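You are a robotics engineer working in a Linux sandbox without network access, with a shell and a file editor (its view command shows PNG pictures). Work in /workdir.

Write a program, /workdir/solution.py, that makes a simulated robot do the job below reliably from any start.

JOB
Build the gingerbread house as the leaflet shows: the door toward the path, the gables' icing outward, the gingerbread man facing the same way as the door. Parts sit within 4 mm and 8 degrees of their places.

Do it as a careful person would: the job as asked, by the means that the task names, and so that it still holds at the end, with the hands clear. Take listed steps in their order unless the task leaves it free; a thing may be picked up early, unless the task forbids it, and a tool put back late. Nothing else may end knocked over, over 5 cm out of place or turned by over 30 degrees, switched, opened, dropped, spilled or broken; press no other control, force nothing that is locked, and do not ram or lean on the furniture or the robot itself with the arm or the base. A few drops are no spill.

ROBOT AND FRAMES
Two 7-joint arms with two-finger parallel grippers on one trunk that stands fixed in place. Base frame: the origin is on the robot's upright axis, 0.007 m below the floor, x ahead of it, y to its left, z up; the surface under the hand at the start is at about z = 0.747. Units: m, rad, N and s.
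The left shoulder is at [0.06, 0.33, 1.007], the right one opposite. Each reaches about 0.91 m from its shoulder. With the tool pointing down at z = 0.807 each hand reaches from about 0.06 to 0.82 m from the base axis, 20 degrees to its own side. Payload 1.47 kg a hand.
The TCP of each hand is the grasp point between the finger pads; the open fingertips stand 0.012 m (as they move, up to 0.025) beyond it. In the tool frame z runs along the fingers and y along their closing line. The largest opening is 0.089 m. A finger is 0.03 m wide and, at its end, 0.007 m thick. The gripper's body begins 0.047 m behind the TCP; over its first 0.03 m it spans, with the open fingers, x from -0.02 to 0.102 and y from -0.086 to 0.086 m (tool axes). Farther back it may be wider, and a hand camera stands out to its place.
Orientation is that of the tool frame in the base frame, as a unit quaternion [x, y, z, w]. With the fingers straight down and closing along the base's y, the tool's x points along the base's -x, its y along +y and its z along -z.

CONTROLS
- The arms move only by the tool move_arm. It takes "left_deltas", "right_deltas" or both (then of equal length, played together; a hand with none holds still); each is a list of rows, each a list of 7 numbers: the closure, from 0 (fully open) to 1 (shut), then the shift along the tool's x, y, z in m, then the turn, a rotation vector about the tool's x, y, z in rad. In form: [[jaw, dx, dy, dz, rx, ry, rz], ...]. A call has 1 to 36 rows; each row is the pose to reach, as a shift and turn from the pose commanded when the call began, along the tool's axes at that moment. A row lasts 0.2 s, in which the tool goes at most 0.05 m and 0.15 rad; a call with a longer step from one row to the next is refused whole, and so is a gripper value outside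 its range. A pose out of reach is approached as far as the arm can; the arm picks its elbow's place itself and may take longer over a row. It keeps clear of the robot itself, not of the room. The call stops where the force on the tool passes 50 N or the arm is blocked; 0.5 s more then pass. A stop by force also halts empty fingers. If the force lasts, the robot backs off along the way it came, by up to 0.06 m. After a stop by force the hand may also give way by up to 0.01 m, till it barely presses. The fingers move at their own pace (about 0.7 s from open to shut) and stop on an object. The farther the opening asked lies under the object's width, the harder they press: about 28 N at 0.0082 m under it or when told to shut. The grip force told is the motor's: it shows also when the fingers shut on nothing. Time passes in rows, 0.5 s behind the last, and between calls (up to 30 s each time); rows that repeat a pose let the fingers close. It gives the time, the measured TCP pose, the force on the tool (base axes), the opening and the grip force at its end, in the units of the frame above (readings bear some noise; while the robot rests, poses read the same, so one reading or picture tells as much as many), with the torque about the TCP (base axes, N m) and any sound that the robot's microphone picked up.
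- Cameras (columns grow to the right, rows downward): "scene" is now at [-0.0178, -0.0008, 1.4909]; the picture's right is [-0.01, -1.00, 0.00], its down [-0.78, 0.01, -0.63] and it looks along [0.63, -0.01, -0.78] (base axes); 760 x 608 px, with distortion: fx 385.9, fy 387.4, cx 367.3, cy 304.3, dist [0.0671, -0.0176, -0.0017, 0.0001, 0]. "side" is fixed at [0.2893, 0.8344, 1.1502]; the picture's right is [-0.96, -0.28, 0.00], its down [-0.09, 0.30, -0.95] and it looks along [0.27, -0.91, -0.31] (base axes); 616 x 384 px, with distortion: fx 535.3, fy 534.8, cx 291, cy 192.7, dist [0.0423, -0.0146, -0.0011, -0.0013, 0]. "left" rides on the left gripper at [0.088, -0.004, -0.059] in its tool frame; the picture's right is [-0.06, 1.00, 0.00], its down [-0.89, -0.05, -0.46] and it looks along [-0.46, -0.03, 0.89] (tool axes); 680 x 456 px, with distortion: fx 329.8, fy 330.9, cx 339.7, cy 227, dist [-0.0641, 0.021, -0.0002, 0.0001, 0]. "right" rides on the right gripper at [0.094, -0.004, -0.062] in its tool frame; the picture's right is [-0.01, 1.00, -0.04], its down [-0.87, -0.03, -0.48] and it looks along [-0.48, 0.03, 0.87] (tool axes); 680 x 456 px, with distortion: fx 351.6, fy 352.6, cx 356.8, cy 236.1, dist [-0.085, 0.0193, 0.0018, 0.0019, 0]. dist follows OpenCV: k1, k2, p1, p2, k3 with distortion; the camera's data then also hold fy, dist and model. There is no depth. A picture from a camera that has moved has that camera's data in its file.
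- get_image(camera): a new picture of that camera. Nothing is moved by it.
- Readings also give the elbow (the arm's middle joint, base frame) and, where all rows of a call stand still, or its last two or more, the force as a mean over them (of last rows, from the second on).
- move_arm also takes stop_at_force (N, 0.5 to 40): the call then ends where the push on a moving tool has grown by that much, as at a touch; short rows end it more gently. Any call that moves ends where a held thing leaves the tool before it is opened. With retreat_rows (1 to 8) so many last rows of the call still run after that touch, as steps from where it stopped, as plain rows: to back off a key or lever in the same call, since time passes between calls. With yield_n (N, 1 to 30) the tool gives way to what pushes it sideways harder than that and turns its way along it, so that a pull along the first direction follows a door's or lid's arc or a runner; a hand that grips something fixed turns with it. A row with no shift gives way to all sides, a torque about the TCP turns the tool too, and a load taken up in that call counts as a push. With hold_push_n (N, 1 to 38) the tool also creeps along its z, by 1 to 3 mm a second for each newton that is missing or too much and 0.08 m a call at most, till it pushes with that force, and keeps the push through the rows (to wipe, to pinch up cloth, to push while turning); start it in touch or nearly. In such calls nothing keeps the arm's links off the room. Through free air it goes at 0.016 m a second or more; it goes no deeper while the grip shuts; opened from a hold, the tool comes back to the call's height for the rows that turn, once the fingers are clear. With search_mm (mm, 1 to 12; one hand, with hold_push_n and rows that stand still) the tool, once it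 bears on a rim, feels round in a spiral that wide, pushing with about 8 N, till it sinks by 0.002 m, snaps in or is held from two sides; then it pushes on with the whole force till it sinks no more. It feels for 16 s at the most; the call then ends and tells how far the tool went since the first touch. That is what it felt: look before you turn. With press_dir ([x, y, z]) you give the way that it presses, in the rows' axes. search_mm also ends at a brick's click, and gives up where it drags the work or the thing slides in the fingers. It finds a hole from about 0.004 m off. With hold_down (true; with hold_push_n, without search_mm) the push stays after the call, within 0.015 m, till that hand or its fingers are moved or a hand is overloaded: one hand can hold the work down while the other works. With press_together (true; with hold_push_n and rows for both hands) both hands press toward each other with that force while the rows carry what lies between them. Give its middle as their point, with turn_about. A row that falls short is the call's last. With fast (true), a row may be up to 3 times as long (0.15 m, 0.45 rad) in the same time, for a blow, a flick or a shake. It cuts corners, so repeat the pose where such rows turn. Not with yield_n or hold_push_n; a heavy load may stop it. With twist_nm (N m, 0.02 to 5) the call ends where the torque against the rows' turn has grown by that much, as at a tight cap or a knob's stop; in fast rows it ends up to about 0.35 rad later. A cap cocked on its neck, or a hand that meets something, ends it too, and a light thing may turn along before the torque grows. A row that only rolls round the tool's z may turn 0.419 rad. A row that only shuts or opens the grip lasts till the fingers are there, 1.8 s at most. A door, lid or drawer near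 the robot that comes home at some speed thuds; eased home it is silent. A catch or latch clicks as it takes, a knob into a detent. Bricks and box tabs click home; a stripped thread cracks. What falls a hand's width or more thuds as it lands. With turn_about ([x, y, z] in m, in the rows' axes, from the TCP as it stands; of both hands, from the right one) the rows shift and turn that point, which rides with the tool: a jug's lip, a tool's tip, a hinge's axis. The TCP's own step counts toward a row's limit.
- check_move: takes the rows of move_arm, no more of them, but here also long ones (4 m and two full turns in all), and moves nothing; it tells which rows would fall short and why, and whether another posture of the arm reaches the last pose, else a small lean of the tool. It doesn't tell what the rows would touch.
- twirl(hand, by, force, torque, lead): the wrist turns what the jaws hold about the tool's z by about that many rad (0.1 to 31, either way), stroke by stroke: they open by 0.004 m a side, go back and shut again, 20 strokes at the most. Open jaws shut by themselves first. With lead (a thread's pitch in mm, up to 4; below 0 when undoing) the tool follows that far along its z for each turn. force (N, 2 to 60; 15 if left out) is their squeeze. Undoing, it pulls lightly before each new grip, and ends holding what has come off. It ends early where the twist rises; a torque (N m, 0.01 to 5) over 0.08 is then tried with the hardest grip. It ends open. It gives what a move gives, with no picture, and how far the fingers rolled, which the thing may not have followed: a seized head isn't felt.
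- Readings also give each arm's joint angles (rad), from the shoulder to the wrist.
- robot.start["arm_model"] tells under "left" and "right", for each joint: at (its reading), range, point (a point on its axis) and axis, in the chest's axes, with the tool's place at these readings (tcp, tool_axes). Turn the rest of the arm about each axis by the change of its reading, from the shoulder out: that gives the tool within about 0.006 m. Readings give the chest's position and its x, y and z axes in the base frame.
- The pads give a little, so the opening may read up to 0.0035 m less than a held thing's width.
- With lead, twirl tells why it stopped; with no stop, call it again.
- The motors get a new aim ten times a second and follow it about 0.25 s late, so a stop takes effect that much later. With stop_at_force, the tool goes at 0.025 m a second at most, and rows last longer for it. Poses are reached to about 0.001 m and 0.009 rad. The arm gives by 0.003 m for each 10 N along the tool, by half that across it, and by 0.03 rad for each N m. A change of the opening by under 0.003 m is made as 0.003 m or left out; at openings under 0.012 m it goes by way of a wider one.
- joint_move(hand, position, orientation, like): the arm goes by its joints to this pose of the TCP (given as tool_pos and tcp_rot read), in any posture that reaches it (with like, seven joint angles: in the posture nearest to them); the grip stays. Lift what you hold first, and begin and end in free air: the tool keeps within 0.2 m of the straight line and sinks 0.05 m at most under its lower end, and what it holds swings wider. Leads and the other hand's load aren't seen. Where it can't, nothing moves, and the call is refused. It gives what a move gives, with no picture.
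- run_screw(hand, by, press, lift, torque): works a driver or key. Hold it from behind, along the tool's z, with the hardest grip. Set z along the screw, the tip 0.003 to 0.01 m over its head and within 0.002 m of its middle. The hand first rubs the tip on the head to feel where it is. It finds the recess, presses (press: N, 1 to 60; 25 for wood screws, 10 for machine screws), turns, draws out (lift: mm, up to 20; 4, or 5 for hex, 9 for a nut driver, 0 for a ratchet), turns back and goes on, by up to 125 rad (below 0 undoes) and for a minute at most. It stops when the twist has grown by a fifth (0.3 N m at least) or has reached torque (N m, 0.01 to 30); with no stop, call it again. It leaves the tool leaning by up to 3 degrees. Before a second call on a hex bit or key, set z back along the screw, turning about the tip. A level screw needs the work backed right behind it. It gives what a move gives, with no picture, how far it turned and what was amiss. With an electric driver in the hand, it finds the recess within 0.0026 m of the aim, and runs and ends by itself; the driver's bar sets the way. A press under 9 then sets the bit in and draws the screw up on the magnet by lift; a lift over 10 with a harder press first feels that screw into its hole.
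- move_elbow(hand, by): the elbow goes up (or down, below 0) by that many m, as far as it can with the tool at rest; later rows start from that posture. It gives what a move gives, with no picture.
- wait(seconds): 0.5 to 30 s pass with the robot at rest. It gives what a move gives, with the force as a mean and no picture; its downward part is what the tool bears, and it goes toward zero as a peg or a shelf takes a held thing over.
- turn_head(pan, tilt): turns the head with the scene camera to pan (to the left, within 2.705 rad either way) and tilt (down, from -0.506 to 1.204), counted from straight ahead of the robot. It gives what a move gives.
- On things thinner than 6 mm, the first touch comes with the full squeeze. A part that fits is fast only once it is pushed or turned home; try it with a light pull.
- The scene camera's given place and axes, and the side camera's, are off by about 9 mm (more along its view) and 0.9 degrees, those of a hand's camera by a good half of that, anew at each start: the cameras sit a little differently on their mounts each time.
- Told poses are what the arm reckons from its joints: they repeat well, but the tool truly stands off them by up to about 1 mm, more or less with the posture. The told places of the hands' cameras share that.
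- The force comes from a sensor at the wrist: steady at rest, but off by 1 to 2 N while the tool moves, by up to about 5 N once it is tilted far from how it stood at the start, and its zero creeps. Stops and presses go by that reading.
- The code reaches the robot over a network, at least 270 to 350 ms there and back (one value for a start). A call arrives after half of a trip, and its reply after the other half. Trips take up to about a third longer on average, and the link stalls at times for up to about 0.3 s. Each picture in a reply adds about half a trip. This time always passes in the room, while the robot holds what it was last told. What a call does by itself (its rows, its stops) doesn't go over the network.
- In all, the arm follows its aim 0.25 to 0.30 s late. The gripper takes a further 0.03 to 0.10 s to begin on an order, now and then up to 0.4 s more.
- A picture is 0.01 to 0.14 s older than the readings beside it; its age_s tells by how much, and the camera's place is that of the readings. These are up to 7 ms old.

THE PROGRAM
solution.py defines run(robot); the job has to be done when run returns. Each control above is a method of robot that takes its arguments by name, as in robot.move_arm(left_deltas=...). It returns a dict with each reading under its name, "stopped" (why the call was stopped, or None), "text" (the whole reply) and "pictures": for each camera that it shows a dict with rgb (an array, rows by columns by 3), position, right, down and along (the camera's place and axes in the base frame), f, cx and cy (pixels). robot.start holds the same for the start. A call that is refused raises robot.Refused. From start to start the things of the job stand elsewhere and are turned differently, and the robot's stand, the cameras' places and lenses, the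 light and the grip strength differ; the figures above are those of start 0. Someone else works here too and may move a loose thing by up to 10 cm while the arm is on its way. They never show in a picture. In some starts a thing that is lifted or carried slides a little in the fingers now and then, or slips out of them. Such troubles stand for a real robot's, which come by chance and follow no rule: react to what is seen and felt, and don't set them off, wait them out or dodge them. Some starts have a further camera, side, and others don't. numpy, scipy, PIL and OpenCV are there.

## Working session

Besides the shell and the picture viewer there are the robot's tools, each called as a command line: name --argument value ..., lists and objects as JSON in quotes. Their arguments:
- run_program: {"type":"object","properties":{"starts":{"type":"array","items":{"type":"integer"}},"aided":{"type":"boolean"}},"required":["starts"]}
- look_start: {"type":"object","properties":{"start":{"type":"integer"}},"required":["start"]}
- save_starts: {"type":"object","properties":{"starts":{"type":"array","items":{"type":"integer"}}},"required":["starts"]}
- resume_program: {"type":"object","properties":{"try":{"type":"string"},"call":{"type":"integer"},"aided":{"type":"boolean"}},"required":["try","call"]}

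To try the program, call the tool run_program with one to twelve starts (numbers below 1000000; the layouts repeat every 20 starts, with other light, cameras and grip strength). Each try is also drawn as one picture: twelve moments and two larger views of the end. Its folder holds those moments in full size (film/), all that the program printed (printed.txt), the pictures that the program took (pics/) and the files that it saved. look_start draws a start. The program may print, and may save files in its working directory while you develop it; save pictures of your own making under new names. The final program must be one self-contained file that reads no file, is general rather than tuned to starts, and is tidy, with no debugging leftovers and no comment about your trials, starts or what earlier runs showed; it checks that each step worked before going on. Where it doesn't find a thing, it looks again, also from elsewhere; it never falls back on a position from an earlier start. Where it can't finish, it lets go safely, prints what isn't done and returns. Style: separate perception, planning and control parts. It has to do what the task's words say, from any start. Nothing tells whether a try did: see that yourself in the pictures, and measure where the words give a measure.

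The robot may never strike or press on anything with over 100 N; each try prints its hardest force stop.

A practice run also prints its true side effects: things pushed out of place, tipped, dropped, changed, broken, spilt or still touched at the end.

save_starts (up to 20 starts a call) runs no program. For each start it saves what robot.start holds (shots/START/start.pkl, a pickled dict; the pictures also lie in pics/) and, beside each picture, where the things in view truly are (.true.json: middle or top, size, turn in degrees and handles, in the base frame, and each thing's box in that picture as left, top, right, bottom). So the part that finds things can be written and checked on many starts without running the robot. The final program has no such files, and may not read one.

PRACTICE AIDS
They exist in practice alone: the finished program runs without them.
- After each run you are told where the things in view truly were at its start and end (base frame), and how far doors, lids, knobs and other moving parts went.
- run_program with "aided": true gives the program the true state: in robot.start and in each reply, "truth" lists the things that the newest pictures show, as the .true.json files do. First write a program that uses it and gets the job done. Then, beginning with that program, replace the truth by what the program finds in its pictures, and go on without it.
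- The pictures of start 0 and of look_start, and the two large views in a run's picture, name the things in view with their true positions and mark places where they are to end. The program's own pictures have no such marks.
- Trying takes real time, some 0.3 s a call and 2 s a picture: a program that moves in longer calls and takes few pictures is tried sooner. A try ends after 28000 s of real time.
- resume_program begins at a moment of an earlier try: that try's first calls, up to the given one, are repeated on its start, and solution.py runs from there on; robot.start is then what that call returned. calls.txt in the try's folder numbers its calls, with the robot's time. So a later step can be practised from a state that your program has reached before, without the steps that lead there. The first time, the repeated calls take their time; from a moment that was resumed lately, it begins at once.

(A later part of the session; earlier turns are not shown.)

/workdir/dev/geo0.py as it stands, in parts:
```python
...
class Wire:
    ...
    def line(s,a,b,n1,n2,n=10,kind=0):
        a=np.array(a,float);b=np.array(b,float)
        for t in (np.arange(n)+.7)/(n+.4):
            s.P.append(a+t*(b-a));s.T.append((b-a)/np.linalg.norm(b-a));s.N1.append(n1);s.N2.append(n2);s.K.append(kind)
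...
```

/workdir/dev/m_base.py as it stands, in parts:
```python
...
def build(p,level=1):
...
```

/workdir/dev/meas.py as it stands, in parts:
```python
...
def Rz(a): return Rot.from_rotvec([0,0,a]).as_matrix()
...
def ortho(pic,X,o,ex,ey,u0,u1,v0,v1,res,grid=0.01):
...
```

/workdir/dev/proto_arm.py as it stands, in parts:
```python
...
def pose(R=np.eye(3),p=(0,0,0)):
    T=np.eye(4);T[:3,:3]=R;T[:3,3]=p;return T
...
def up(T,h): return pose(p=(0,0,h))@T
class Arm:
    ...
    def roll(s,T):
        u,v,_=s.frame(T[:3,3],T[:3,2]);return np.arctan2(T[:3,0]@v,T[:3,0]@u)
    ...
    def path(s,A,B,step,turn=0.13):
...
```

```bash
cd /workdir
cat dev/meas.py; cat dev/m4.py | head -40; python3 - <<'E'
import pickle
S=pickle.load(open('runs/004_start9/shots.pkl','rb'))
print([(i,s['tag'],s['cam']) for i,s in enumerate(S)][28:]); print(S[0]['pic'].keys()); print(pickle.load(open('dev/pleft.pkl','rb')));print(pickle.load(open('dev/pbase2.pkl','rb')))
E
```

```text
import pickle,numpy as np,cv2
from scipy.spatial.transform import Rotation as Rot
from scipy.optimize import least_squares
def Rz(a): return Rot.from_rotvec([0,0,a]).as_matrix()
def camRT(pic,X=np.zeros(6)):
    R=np.array([pic['right'],pic['down'],pic['along']]).T
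    u,_,vt=np.linalg.svd(R);R=u@vt
    return R@Rot.from_rotvec(X[3:]).as_matrix(), np.array(pic['position'])+R@X[:3]
def proj(pic,P,X=np.zeros(6)):
    R,t=camRT(pic,X); c=(np.asarray(P)-t)@R
    x=c[...,0]/c[...,2];y=c[...,1]/c[...,2];k1,k2,p1,p2,k3=pic['dist'];r=x*x+y*y
    g=1+k1*r+k2*r*r
    return np.stack([pic['f']*(x*g+2*p1*x*y+p2*(r+2*x*x))+pic['cx'],pic['fy']*(y*g+p1*(r+2*y*y)+2*p2*x*y)+pic['cy']],-1)
def ortho(pic,X,o,ex,ey,u0,u1,v0,v1,res,grid=0.01):
    us=np.arange(u0,u1,res);vs=np.arange(v1,v0,-res)
    P=np.asarray(o)+us[None,:,None]*np.asarray(ex)+vs[:,None,None]*np.asarray(ey)
    uv=proj(pic,P,X).astype(np.float32)
    im=cv2.remap(pic['rgb'][:,:,::-1],uv[...,0],uv[...,1],cv2.INTER_CUBIC)
    if grid:
        ov=im.copy()
        for g in np.arange(np.ceil(u0/grid),u1/grid):
            x=int(round((g*grid-u0)/res));cv2.line(ov,(x,0),(x,9999),(255,255,0),1);cv2.putText(im,str(int(round(g*grid*1000))),(x+2,12),0,0.4,(255,0,255))
        for g in np.arange(np.ceil(v0/grid),v1/grid):
            y=int(round((v1-g*grid)/res));cv2.line(ov,(0,y),(9999,y),(255,255,0),1);cv2.putText(im,str(int(round(g*grid*1000))),(2,y-2),0,0.4,(255,0,255))
        im=cv2.addWeighted(im,0.75,ov,0.25,0)
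    return im
from geo0 import *
S=pickle.load(open('runs/004_start9/shots.pkl','rb'))
XS=['X%d'%i for i in range(6)];PO=['x','y','z','yaw']
pl=pickle.load(open('dev/pleft.pkl','rb'));pr=pickle.load(open('dev/pbase2.pkl','rb'))
def cyl(W,r,z0,z1,n=4):
    da=2*np.pi/48
    for a in np.arange(48)*da:
        W.line((r*np.cos(a),r*np.sin(a),z0),(r*np.cos(a),r*np.sin(a),z1),(np.cos(a-da/2),np.sin(a-da/2),0),(np.cos(a+da/2),np.sin(a+da/2),0),n,2)
def roof(p):
    W=Wire();W.rect(0,0,p['hx'],p['hy'],p['t'],20);W.rect(0,0,p['hx'],p['hy'],0,20,1)
    V=Wire();cyl(V,p['r'],p['t']+.002,p['t']+.012);V.circle(0,0,p['r'],p['t'],24,1);V.circle(0,0,p['rt'],p['h'],24,3);V.done()
    W.done()
    V.P[:,0]+=p['gx'];V.P[:,1]+=p['gy']
    for k in ('P','T','N1','N2','K'): setattr(W,k,np.concatenate([getattr(W,k),getattr(V,k)]))
    return place(W,p)
p={k:pr[k] for k in XS};p.update(x=.417,y=-.262,z=.740,yaw=np.radians(87),hx=.0355,hy=.062,t=.007,r=.009,rt=.006,h=.027,gx=0,gy=0)
p=fit(S[20:30],roof,p,PO,[5,4,3]);p=fit(S[20:30],roof,p,[k for k in p if k not in XS],[4,3,3,2,2],show=[0,1,3,5,7,8])
import shutil;shutil.copy('pics/a.png','pics/b.png')
def extr(W,poly,ht,n=6):
    poly=np.array(poly)
    for a,b in zip(poly,np.roll(poly,-1,0)):
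        d=b-a;nn=np.array([d[1],0,-d[0]])/np.linalg.norm(d)
        if max(a[1],b[1])<0.001: continue
        for s in (-1,1): W.line((a[0],s*ht,a[1]),(b[0],s*ht,b[1]),(0,s,0),nn,n if abs(a[0])<.055 or abs(b[0])<.055 else 3,0)
def gable(p):
    h=[(p['w'],0.012),(p['w'],p['z1']),(p['x2'],p['z2']),(p['x3'],p['z3']),(p['x4'],p['z4']),(p['x5'],p['z5'])]
    W=Wire();extr(W,h+[(0,p['H'])]+[(-x,z) for x,z in h[::-1]],p['ht'],10);return place(W.done(),p)
p={k:pl[k] for k in XS};p.update(x=.467,y=.232,z=.740,yaw=np.radians(99),w=.05,z1=.056,x2=.0585,z2=.050,x3=.070,z3=.0645,x4=.065,z4=.0685,x5=.060,z5=.063,H=.105,ht=.004)
G=[S[i] for i in (30,31,32,33,34,35,36,37,38,39,40,42,43,44)]
p=fit(G,gable,p,['x','y','yaw'],[3,2]);p=fit(G,gable,p,[k for k in p if k not in XS+['z']],[2,2,2],show=[0,1,2,3,8,9])
a=cv2.imread('pics/a.png');b=cv2.imread('pics/b.png')
def chim(p):
    W=Wire();W.rect(0,0,p['hx'],p['hy'],p['h'],8,3);W.rect(0,0,p['bx'],p['by'],p['hc'],8,1)
    for sx in (-1,1):
        for sy in (-1,1): W.line((sx*p['bx'],sy*p['by'],.002),(sx*p['bx'],sy*p['by'],.035),(sx,0,0),(0,sy,0),8,2)
        W.line((sx*p['bx'],-p['by'],0),(sx*p['bx'],p['by'],0),(0,0,-1),(sx,0,0),8,1)
    return place(W.done(),p)
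p={k:pr[k] for k in XS};p.update(x=.384,y=-.346,z=.740,yaw=np.radians(111),hx=.0165,hy=.0135,h=.041,hc=.037,bx=.016,by=.013)
p=fit(S[20:30],chim,p,PO,[4,3]);p=fit(S[20:30],chim,p,[k for k in p if k not in XS],[3,2,2])
X=np.array([pr[k] for k in XS])
[(28, 'roof', 'right'), (29, 'roof', 'right'), (30, 'rack', 'left'), (31, 'rack', 'left'), (32, 'rack', 'left'), (33, 'rack', 'left'), (34, 'rack', 'left'), (35, 'rack', 'left'), (36, 'rack', 'left'), (37, 'rack', 'left'), (38, 'rack', 'left'), (39, 'rack', 'left'), (40, 'rack', 'left'), (41, 'figs', 'left'), (42, 'figs', 'left'), (43, 'figs', 'left'), (44, 'figs', 'left'), (45, 'grip', 'left'), (46, 'grip', 'side'), (47, 'grip', 'side'), (48, 'grip', 'side'), (49, 'grip', 'left'), (50, 'grip', 'side'), (51, 'grip', 'side'), (52, 'grip', 'side'), (53, 'grip', 'left'), (54, 'grip', 'side'), (55, 'grip', 'side'), (56, 'grip', 'side')]
dict_keys(['position', 'right', 'down', 'along', 'f', 'cx', 'cy', 'fy', 'dist', 'model', 'age_s', 'rgb'])
{'x': np.float64(0.516516996582716), 'y': np.float64(-0.0117972721057128), 'z': np.float64(0.7411344970438398), 'yaw': np.float64(-1.6351543391172592), 'hx': np.float64(0.12369548141618554), 'hy': np.float64(0.09883073056077654), 'd0': np.float64(-0.04396932678404316), 'd1': np.float64(-0.06396492355323932), 'd2': np.float64(-0.08396186168431635), 'dr': np.float64(0.008354137110843065), 'tx': np.float64(0.09206135936543842), 'mx': np.float64(0.0919540484161409), 'sy': np.float64(-0.02995131707033046), 'thx': np.float64(0.02079035314515036), 'mhx': np.float64(0.020807906359029016), 'shy': np.float64(0.010604733015097357), 'sz': np.float64(0.010015628752859204), 'cx': np.float64(0.036004335827651716), 'cy': np.float64(-0.07190547539106262), 'cr': np.float64(0.010392567280731391), 'ci': np.float64(0.0063388204836788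), 'cz': np.float64(0.012756789855541349), 'gy': np.float64(0.030978380476658497), 'ix': np.float64(0.041337576592105144), 'iy': np.float64(0.04328851469991821), 'iz': np.float64(0.010609586327686675), 'ox': np.float64(0.052219072582651446), 'oy': np.float64(0.0542218096838843), 'oz': np.float64(0.01249336871197276), 'X0': np.float64(-0.0024915128474681915), 'X1': np.float64(0.0002498675914416343), 'X2': np.float64(-0.002741640433360391), 'X3': np.float64(-0.0005720947472322408), 'X4': np.float64(-0.0008694472354019397), 'X5': np.float64(0.005870824172330541)}
{'x': np.float64(0.5165957079344397), 'y': np.float64(-0.012342799031762431), 'z': np.float64(0.7412236054275633), 'yaw': np.float64(-1.638534272124264), 'hx': np.float64(0.12369548141618554), 'hy': np.float64(0.09883073056077654), 'd0': np.float64(-0.04396932678404316), 'd1': np.float64(-0.06396492355323932), 'd2': np.float64(-0.08396186168431635), 'dr': np.float64(0.008354137110843065), 'tx': np.float64(0.09206135936543842), 'mx': np.float64(0.0919540484161409), 'sy': np.float64(-0.02995131707033046), 'thx': np.float64(0.02079035314515036), 'mhx': np.float64(0.020807906359029016), 'shy': np.float64(0.010604733015097357), 'sz': np.float64(0.010015628752859204), 'cx': np.float64(0.036004335827651716), 'cy': np.float64(-0.07190547539106262), 'cr': np.float64(0.010392567280731391), 'ci': np.float64(0.0063388204836788), 'cz': np.float64(0.012756789855541349), 'gy': np.float64(0.030978380476658497), 'ix': np.float64(0.041337576592105144), 'iy': np.float64(0.04328851469991821), 'iz': np.float64(0.010609586327686675), 'ox': np.float64(0.052219072582651446), 'oy': np.float64(0.0542218096838843), 'oz': np.float64(0.01249336871197276), 'X0': np.float64(-0.005798396188605447), 'X1': np.float64(0.0013472675335955931), 'X2': np.float64(-0.0024922951112593527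), 'X3': np.float64(-0.00387191877954667), 'X4': np.float64(-0.003243608128039555), 'X5': np.float64(-0.0014508522076590075)}
```

```bash
cd /workdir; python3 - <<'E'
import sys;sys.path.insert(0,'dev')
from meas import *
import json,glob
S=pickle.load(open('runs/004_start9/shots.pkl','rb'))
pl=pickle.load(open('dev/pleft.pkl','rb'));pr=pickle.load(open('dev/pbase2.pkl','rb'))
XL=np.array([pl['X%d'%i] for i in range(6)]);XR=np.array([pr['X%d'%i] for i in range(6)])
th={}
for f in glob.glob('shots/9/pics/*.true.json'):
    for t in json.load(open(f))['things']: th[(t['name'],tuple(t['centre']))]=t
for k,t in th.items(): print(k,t['yaw'],t['size'],t['foot_top_z'])
g=lambda n:[t for k,t in th.items() if k[0]==n][0]
ims=[]
def face(t,views,w,h,res):
    R=Rz(np.radians(t['yaw']));o=np.array([*t['centre'][:2],t['foot_top_z'][0]])-R[:,1]*.0045
    sc=sorted(views,key=lambda i:unit(np.array(S[i]['pic']['position'])-o)@R[:,1])
    return [ortho(S[i]['pic'],XL,o,R[:,0],[0,0,1],-w,w,0,h,res) for i in sc[:2]]
unit=lambda v:v/np.linalg.norm(v)
a=face(g('door gable'),range(30,45),.072,.108,.00027)+face(g('window gable'),range(30,45),.072,.108,.00027)[:1]
b=face(g('gingerbread man'),range(30,45),.036,.076,.00019)+face(g('gingerbread tree'),range(30,45),.036,.076,.00019)
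A=np.hstack(a);B=np.hstack(b);W=max(A.shape[1],B.shape[1])
pad=lambda x:np.pad(x,((0,0),(0,W-x.shape[1]),(0,0)))
cv2.imwrite('/tmp/a.png',np.clip(np.vstack([pad(A),pad(B)])*1.5,0,255))
E
```

```text
('house base', (0.516, -0.011, 0.743)) -94.0 [0.25, 0.2, 0.024] [0.731, 0.755]
('door gable', (0.467, 0.232, 0.793)) 99.0 [0.14, 0.008, 0.105] [0.74, 0.845]
('window gable', (0.507, 0.231, 0.793)) 90.0 [0.14, 0.008, 0.105] [0.74, 0.845]
('side wall', (0.356, 0.215, 0.774)) 99.0 [0.088, 0.008, 0.068] [0.74, 0.808]
('roof panel', (0.417, -0.262, 0.754)) 87.0 [0.071, 0.124, 0.027] [0.74, 0.767]
('side wall', (0.392, 0.212, 0.774)) 102.0 [0.088, 0.008, 0.068] [0.74, 0.808]
('roof panel', (0.593, -0.267, 0.754)) -110.0 [0.071, 0.124, 0.027] [0.74, 0.767]
('gingerbread chimney', (0.384, -0.346, 0.761)) 111.0 [0.033, 0.027, 0.041] [0.74, 0.781]
('gingerbread tree', (0.31, 0.165, 0.777)) 100.0 [0.054, 0.008, 0.074] [0.74, 0.814]
('gingerbread man', (0.297, 0.248, 0.774)) -81.0 [0.048, 0.008, 0.068] [0.74, 0.808]
('peppermint stick', (0.48, -0.346, 0.768)) 24.0 [0.012, 0.012, 0.055] [0.74, 0.795]
('peppermint stick', (0.559, -0.352, 0.768)) 125.0 [0.012, 0.012, 0.055] [0.74, 0.795]
('gingerbread board', (0.417, 0.224, 0.741)) -81.0 [0.15, 0.27, 0.02] [0.731, 0.751]
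('roof board', (0.491, -0.287, 0.743)) -84.0 [0.19, 0.29, 0.023] [0.731, 0.754]
('gingerbread leaflet', (0.773, 0.0, 0.864)) -90.0 [0.42, 0.193, 0.265] [0.731, 0.996][ WARN:0@0.452] global loadsave.cpp:1063 imwrite_ Unsupported depth image for selected encoder is fallbacked to CV_8U.
```

View /tmp/a.png

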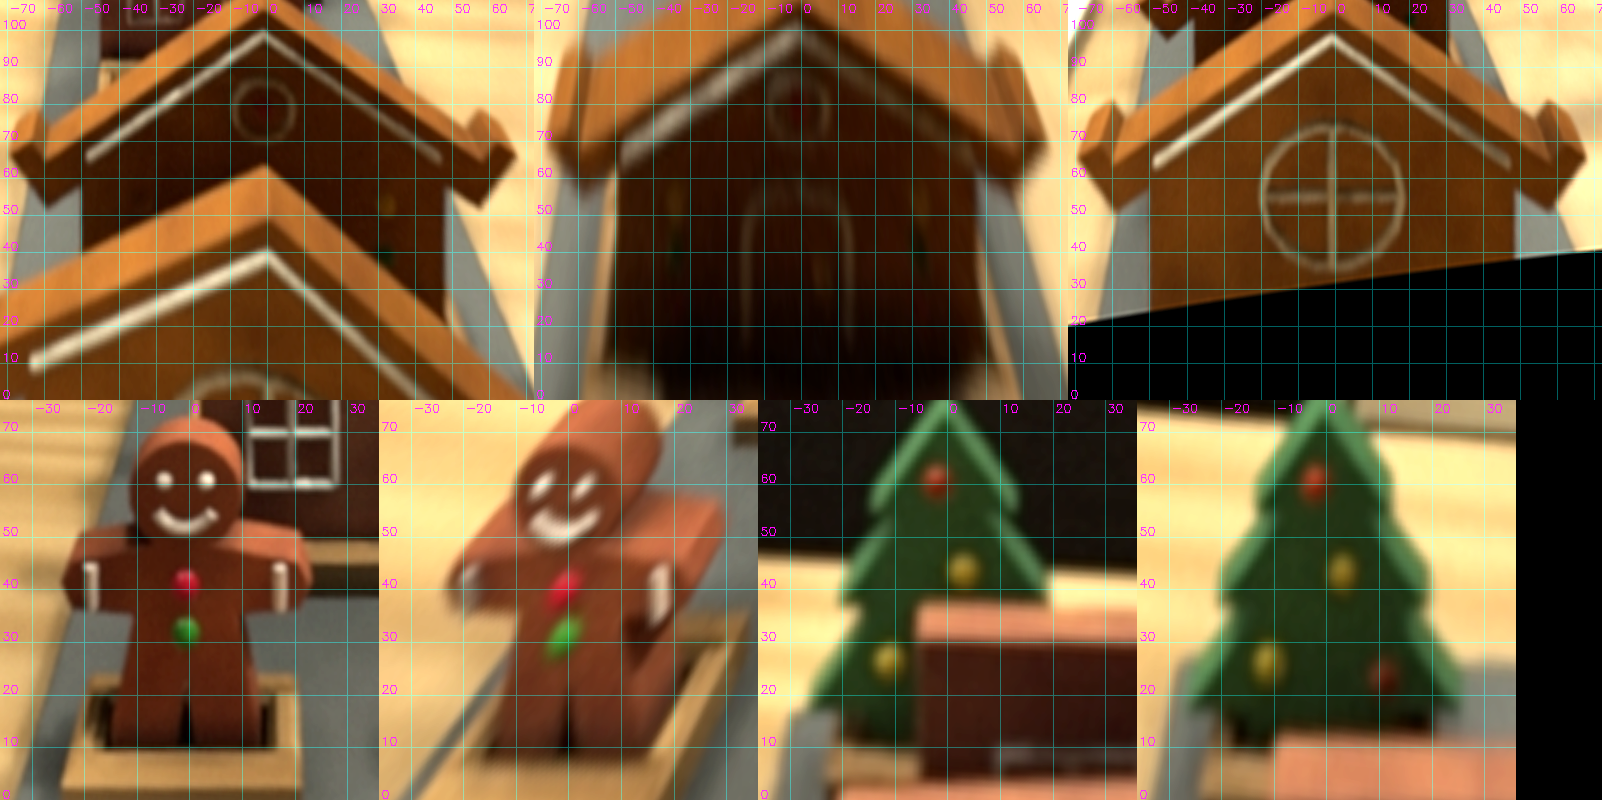

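```bash
cd /workdir; python3 - <<'E'
import sys;sys.path.insert(0,'dev')
from meas import *
import json,glob
S=pickle.load(open('runs/004_start9/shots.pkl','rb'))
pl=pickle.load(open('dev/pleft.pkl','rb'));pr=pickle.load(open('dev/pbase2.pkl','rb'))
XL=np.array([pl['X%d'%i] for i in range(6)]);XR=np.array([pr['X%d'%i] for i in range(6)])
def top(c,yaw,z,views,X,w,h):
    R=Rz(np.radians(yaw));o=np.array([*c,z])
    st=np.array([ortho(S[i]['pic'],X,o,R[:,1],-R[:,0],-h,h,-w,w,.0004,0) for i in views]).astype(float)
    st[st.sum(-1)==0]=np.nan
    im=np.nan_to_num(np.nanpercentile(st,60,axis=0)).astype(np.uint8)
    ov=im.copy()
    for g in range(-15,16):
        x=int(round((g*.01+h)/.0004));cv2.line(ov,(x,0),(x,999),(255,255,0),1);cv2.putText(im,str(g*10),(x+1,10+10*(g%2)),0,.33,(255,0,255))
        y=int(round((w-g*.01)/.0004));cv2.line(ov,(0,y),(999,y),(255,255,0),1);cv2.putText(im,str(-g*10),(1,y-1),0,.33,(255,0,255))
    return cv2.addWeighted(im,.8,ov,.2,0)
a=top((.417,.224),-81,.751,range(30,45),XL,.11,.155);b=top((.491,-.287),-84,.754,range(20,30),XR,.11,.155)
g=np.hstack([cv2.resize(S[i]['pic']['rgb'][:,:,::-1],(a.shape[1],456)) if 0 else np.pad(S[i]['pic']['rgb'][:,:,::-1],((0,0),(0,a.shape[1]-680),(0,0))) for i in (45,53)])
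cv2.imwrite('/tmp/a.png',np.vstack([np.hstack([a,b]),g]))
for i in (45,49,53): print({k:v for k,v in S[i]['rep'].items() if 'tool' in k or 'rot' in k or 'width' in k})
E
```

```text
{'left_tool_pos': [0.4, 0.2999, 0.9998], 'left_tcp_rot': [0.0, 1.0, 0.001, 0.003], 'left_width': 0.0888, 'right_tool_pos': [0.4209, -0.1503, 1.0501], 'right_tcp_rot': [0.707, 0.707, -0.001, -0.001], 'right_width': 0.0888}
{'left_tool_pos': [0.4013, 0.2996, 0.9992], 'left_tcp_rot': [-0.004, 1.0, 0.0, 0.0], 'left_width': 0.036, 'right_tool_pos': [0.4207, -0.1501, 1.0502], 'right_tcp_rot': [0.708, 0.706, -0.001, -0.001], 'right_width': 0.0888}
{'left_tool_pos': [0.3995, 0.3, 0.9992], 'left_tcp_rot': [0.0, 1.0, 0.003, 0.001], 'left_width': 0.0079, 'right_tool_pos': [0.4207, -0.1501, 1.0501], 'right_tcp_rot': [0.707, 0.707, -0.001, 0.0], 'right_width': 0.0888}
```

View /tmp/a.png

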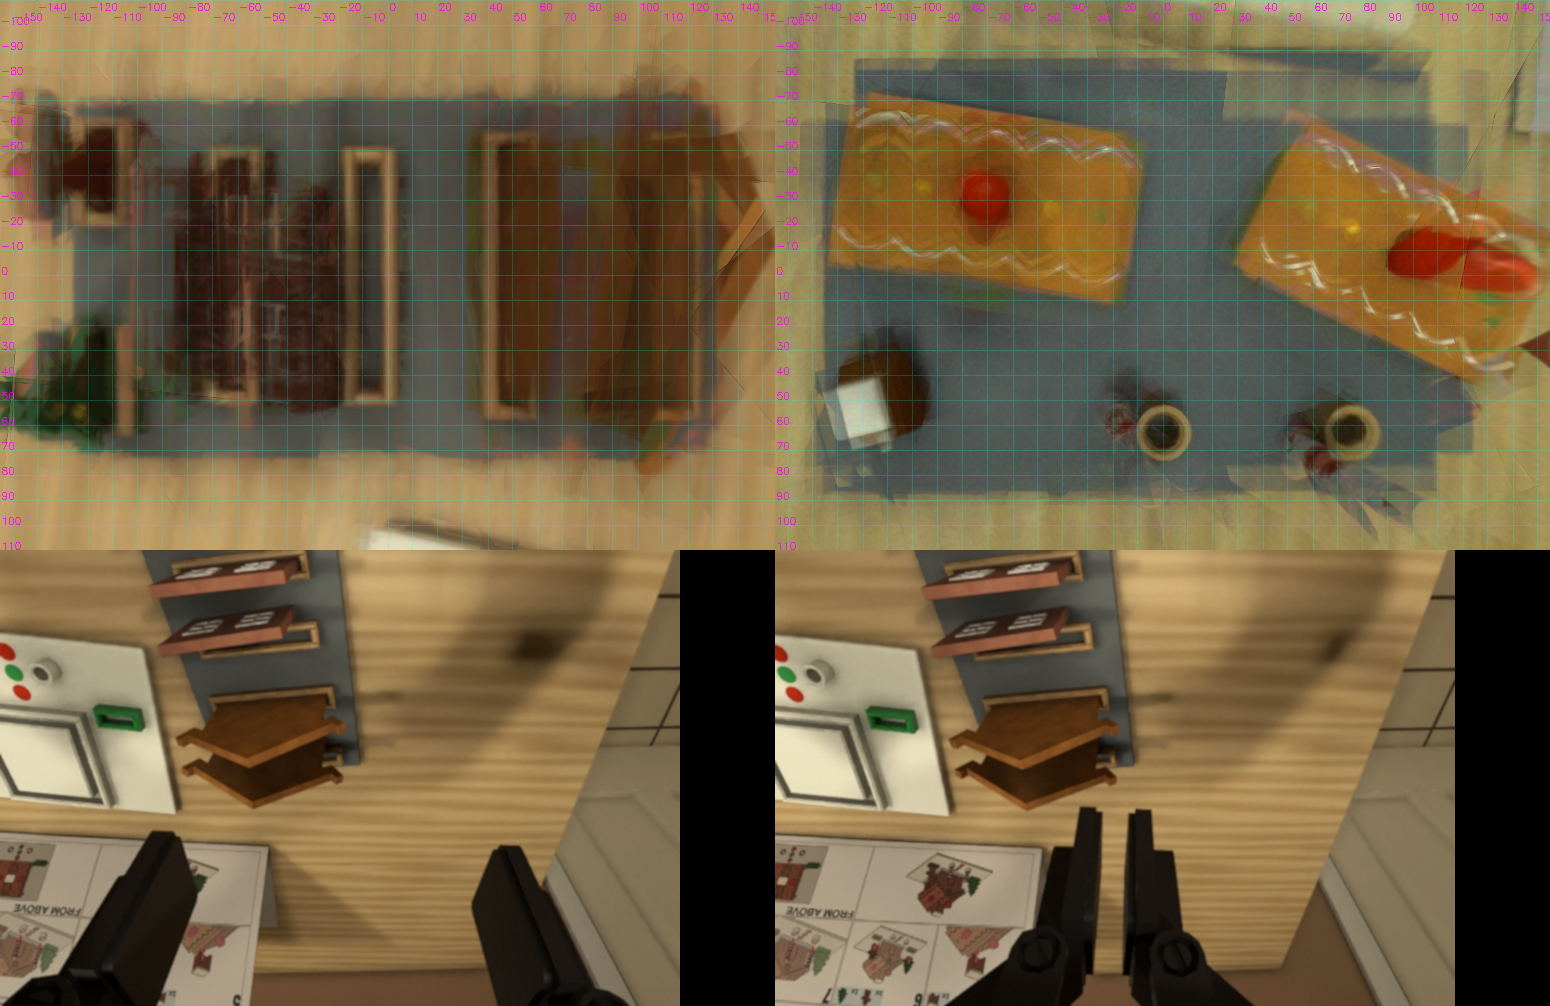

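```bash
mkdir -p /workdir/src; cd /workdir; cat > src/00_geometry.py <<'E'
"""Builds the gingerbread house as its leaflet shows.

Models describe the things and the gripper. Perception fits those models to the edges in the
pictures. Planning picks viewpoints, grips and paths. Control moves the arms. The job ties them
together and checks each step. Poses are 4 x 4 matrices; lengths are in m, named angles in degrees.
"""
import itertools
from dataclasses import dataclass, field

import cv2
import numpy as np
from scipy import ndimage
from scipy.spatial.transform import Rotation

# ======================================================================================
# Geometry
# ======================================================================================

IDENTITY = np.eye(4)
UP = np.array([0.0, 0.0, 1.0])


def pose(rotation=np.eye(3), position=(0, 0, 0)):
    matrix = np.eye(4)
    matrix[:3, :3], matrix[:3, 3] = rotation, position
    return matrix


def shift(x=0.0, y=0.0, z=0.0):
    return pose(position=(x, y, z))


def turn(axis, degrees):
    return pose(Rotation.from_euler(axis, degrees, degrees=True).as_matrix())


def screw(step):
    """The pose given by a shift and a rotation vector."""
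    return pose(Rotation.from_rotvec(step[3:]).as_matrix(), step[:3])


def about(point, motion):
    """The motion with its turn centred on the point."""
    return pose(position=point) @ motion @ pose(position=-np.asarray(point))


def inverse(matrix):
    return pose(matrix[:3, :3].T, -matrix[:3, :3].T @ matrix[:3, 3])


def carried(matrix, points):
    return np.asarray(points) @ matrix[:3, :3].T + matrix[:3, 3]


def length(vectors):
    return np.linalg.norm(vectors, axis=-1)


def unit(vectors):
    return vectors / np.maximum(length(vectors), 1e-12)[..., None]


def dot(a, b):
    return (a * b).sum(-1)


def angle_between(a, b):
    """The angle, in degrees, of the turn from one pose to another."""
    return np.degrees(np.arccos(np.clip(((a[:3, :3] * b[:3, :3]).sum() - 1) / 2, -1, 1)))


def heading(degrees):
    return np.array([np.cos(np.radians(degrees)), np.sin(np.radians(degrees)), 0.0])


def bearing(vector):
    return np.degrees(np.arctan2(vector[1], vector[0]))


def rectangle(half_x, half_y, x=0.0, y=0.0):
    return np.array([(-1, -1), (1, -1), (1, 1), (-1, 1)]) * (half_x, half_y) + (x, y)


def arc(radius, x=0.0, y=0.0, first=0.0, last=342.0, count=20):
    angles = np.radians(np.linspace(first, last, count))
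    return radius * np.c_[np.cos(angles), np.sin(angles)] + (x, y)


def mirrored(right_half):
    """A counterclockwise outline from its right half, listed from the bottom up."""
    right = [tuple(corner) for corner in right_half]
    return np.array(right + [(-x, y) for x, y in right[::-1] if x > 1e-6])


def beads(start, end, spacing):
    """Evenly spaced points along a line."""
    count = max(1, int(round(length(end - start) / spacing)))
    return start + (np.arange(count)[:, None] + 0.5) / count * (end - start)


def trapezoids(outline):
    """Cuts a polygon into trapezoids with level tops and bottoms."""
    levels = np.unique(outline[:, 1].round(5))
    sides = list(zip(outline, np.roll(outline, -1, 0)))
    for low, high in zip(levels, levels[1:]):
        middle = (low + high) / 2
        cuts = [[a[0] + (b[0] - a[0]) * (y - a[1]) / (b[1] - a[1]) for y in (low, high)]
                for a, b in sides if (a[1] - middle) * (b[1] - middle) < 0]
        cuts.sort(key=sum)
        for left, right in zip(cuts[::2], cuts[1::2]):
            yield np.array([(left[0], low), (right[0], low), (right[1], high), (left[1], high)])

E
cat > solution.py <<'E'
def run(robot):
    r=robot.check_move(left_deltas=[[0,-.1,0,0,0,0,0],[0,-.2,0,0,0,0,0]]);print({k:v for k,v in r.items()})
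    r=robot.check_move(left_deltas=[[0,-.2,0,0,0,0,0],[0,-.6,0,0,0,0,0],[0,0,0,0,0,0,0],[0,0,-.3,0,0,0,0],[0,0,0,0,0,0,1.5]]);print({k:v for k,v in r.items()})
    print({k:v for k,v in robot.start['pictures']['left'].items() if k!='rgb'})
    print([(j['at'],j['range']) for j in robot.start['arm_model']['left']['joints']] if 'joints' in robot.start['arm_model']['left'] else robot.start['arm_model']['left'])
E
```

```text
(no output)
```

run_program --starts '[9]'

```text
start 9: the program ran to its end; ended at 1 s after 2 calls; force stops 0; side effects: none; picture: runs/014_start9/film.png
truly, at the start (base frame, m): house base middle [0.516, -0.011, 0.743], turned -94.0 degrees; door gable middle [0.467, 0.232, 0.793], turned 99.0 degrees; window gable middle [0.507, 0.231, 0.793], turned 90.0 degrees; side wall middle [0.356, 0.215, 0.774], turned 99.0 degrees; roof panel middle [0.417, -0.262, 0.754], turned 87.0 degrees; side wall middle [0.392, 0.212, 0.774], turned 102.0 degrees; roof panel middle [0.593, -0.267, 0.754], turned -110.0 degrees; gingerbread chimney middle [0.384, -0.346, 0.761], turned 111.0 degrees; gingerbread tree middle [0.31, 0.165, 0.777], turned 100.0 degrees; gingerbread man middle [0.297, 0.248, 0.774], turned -81.0 degrees; peppermint stick middle [0.48, -0.346, 0.768], turned 24.0 degrees; peppermint stick middle [0.559, -0.352, 0.768], turned 125.0 degrees; gingerbread board middle [0.417, 0.224, 0.741], turned -81.0 degrees; roof board middle [0.491, -0.287, 0.743], turned -84.0 degrees; gingerbread leaflet middle [0.773, 0.0, 0.864], turned -90.0 degrees
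truly, at the end (base frame, m): house base middle [0.516, -0.011, 0.743], turned -94.0 degrees; door gable middle [0.467, 0.232, 0.793], turned 99.0 degrees; window gable middle [0.507, 0.231, 0.793], turned 90.0 degrees; side wall middle [0.356, 0.215, 0.774], turned 99.0 degrees; roof panel middle [0.417, -0.262, 0.754], turned 87.0 degrees; side wall middle [0.392, 0.212, 0.774], turned 102.0 degrees; roof panel middle [0.593, -0.267, 0.754], turned -110.0 degrees; gingerbread chimney middle [0.384, -0.346, 0.761], turned 111.0 degrees; gingerbread tree middle [0.31, 0.165, 0.777], turned 100.0 degrees; gingerbread man middle [0.297, 0.248, 0.774], turned -81.0 degrees; peppermint stick middle [0.48, -0.346, 0.768], turned 24.0 degrees; peppermint stick middle [0.559, -0.352, 0.768], turned 125.0 degrees; gingerbread board middle [0.417, 0.224, 0.741], turned -81.0 degrees; roof board middle [0.491, -0.287, 0.743], turned -84.0 degrees; gingerbread leaflet middle [0.773, 0.0, 0.864], turned -90.0 degrees
{'stopped': None, 'text': 'every row is in reach', 'every row is in reach': '', 'pictures': {}}
{'stopped': None, 'text': 'left hand would fall short: row 2, 3, 5 (row 2: the arm is stretched; short by 0.343 m and 0.0 rad; another posture of the arm reaches the last pose)', 'left hand would fall short': 'row 2, 3, 5 (row 2: the arm is stretched; short by 0.343 m and 0.0 rad; another posture of the arm reaches the last pose)', 'pictures': {}}
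{'position': array([0.3851, 0.2398, 1.0608]), 'right': array([-7.060e-02,  9.975e-01,  8.000e-04]), 'down': array([0.8131, 0.0571, 0.5794]), 'along': array([ 0.5779,  0.0416, -0.8151]), 'f': 371.5, 'cx': 359.0, 'cy': 214.5, 'fy': 371.7, 'dist': array([-0.0338, -0.003 , -0.0004, -0.0002,  0.    ]), 'model': 'radial', 'age_s': 0.027}
{'at': [0.79831, -0.19129, -0.53564, 2.11778, -0.1042, 1.19154, -2.83284], 'range': [[-3.05433, 3.05433], [-2.02458, 2.05949], [-3.05433, 3.05433], [-0.05236, 3.15905], [-3.05433, 3.05433], [-1.65806, 3.10669], [-3.05433, 3.05433]], 'point': [[0.06, 0.33, 0.0], [0.06, 0.33, 0.0], [0.0211, 0.3699, 0.2877], [0.0713, 0.3568, 0.2962], [0.4039, 0.2589, 0.2408], [0.4039, 0.2589, 0.2408], [0.4762, 0.2358, 0.1437]], 'axis': [[0.0, 0.0, -1.0], [0.7162, 0.6979, 0.0], [0.1327, -0.1362, -0.9818], [0.2662, 0.959, -0.097], [-0.8845, 0.283, 0.371], [0.3046, 0.9525, -0.0005], [0.001, 0.0002, 1.0]], 'slides': [False, False, False, False, False, False, False], 'tcp': [0.476, 0.2357, -0.0061], 'tool_axes': [[-1.0, 0.0008, 0.001], [0.0008, 1.0, -0.0002], [-0.001, -0.0002, -1.0]]}
```

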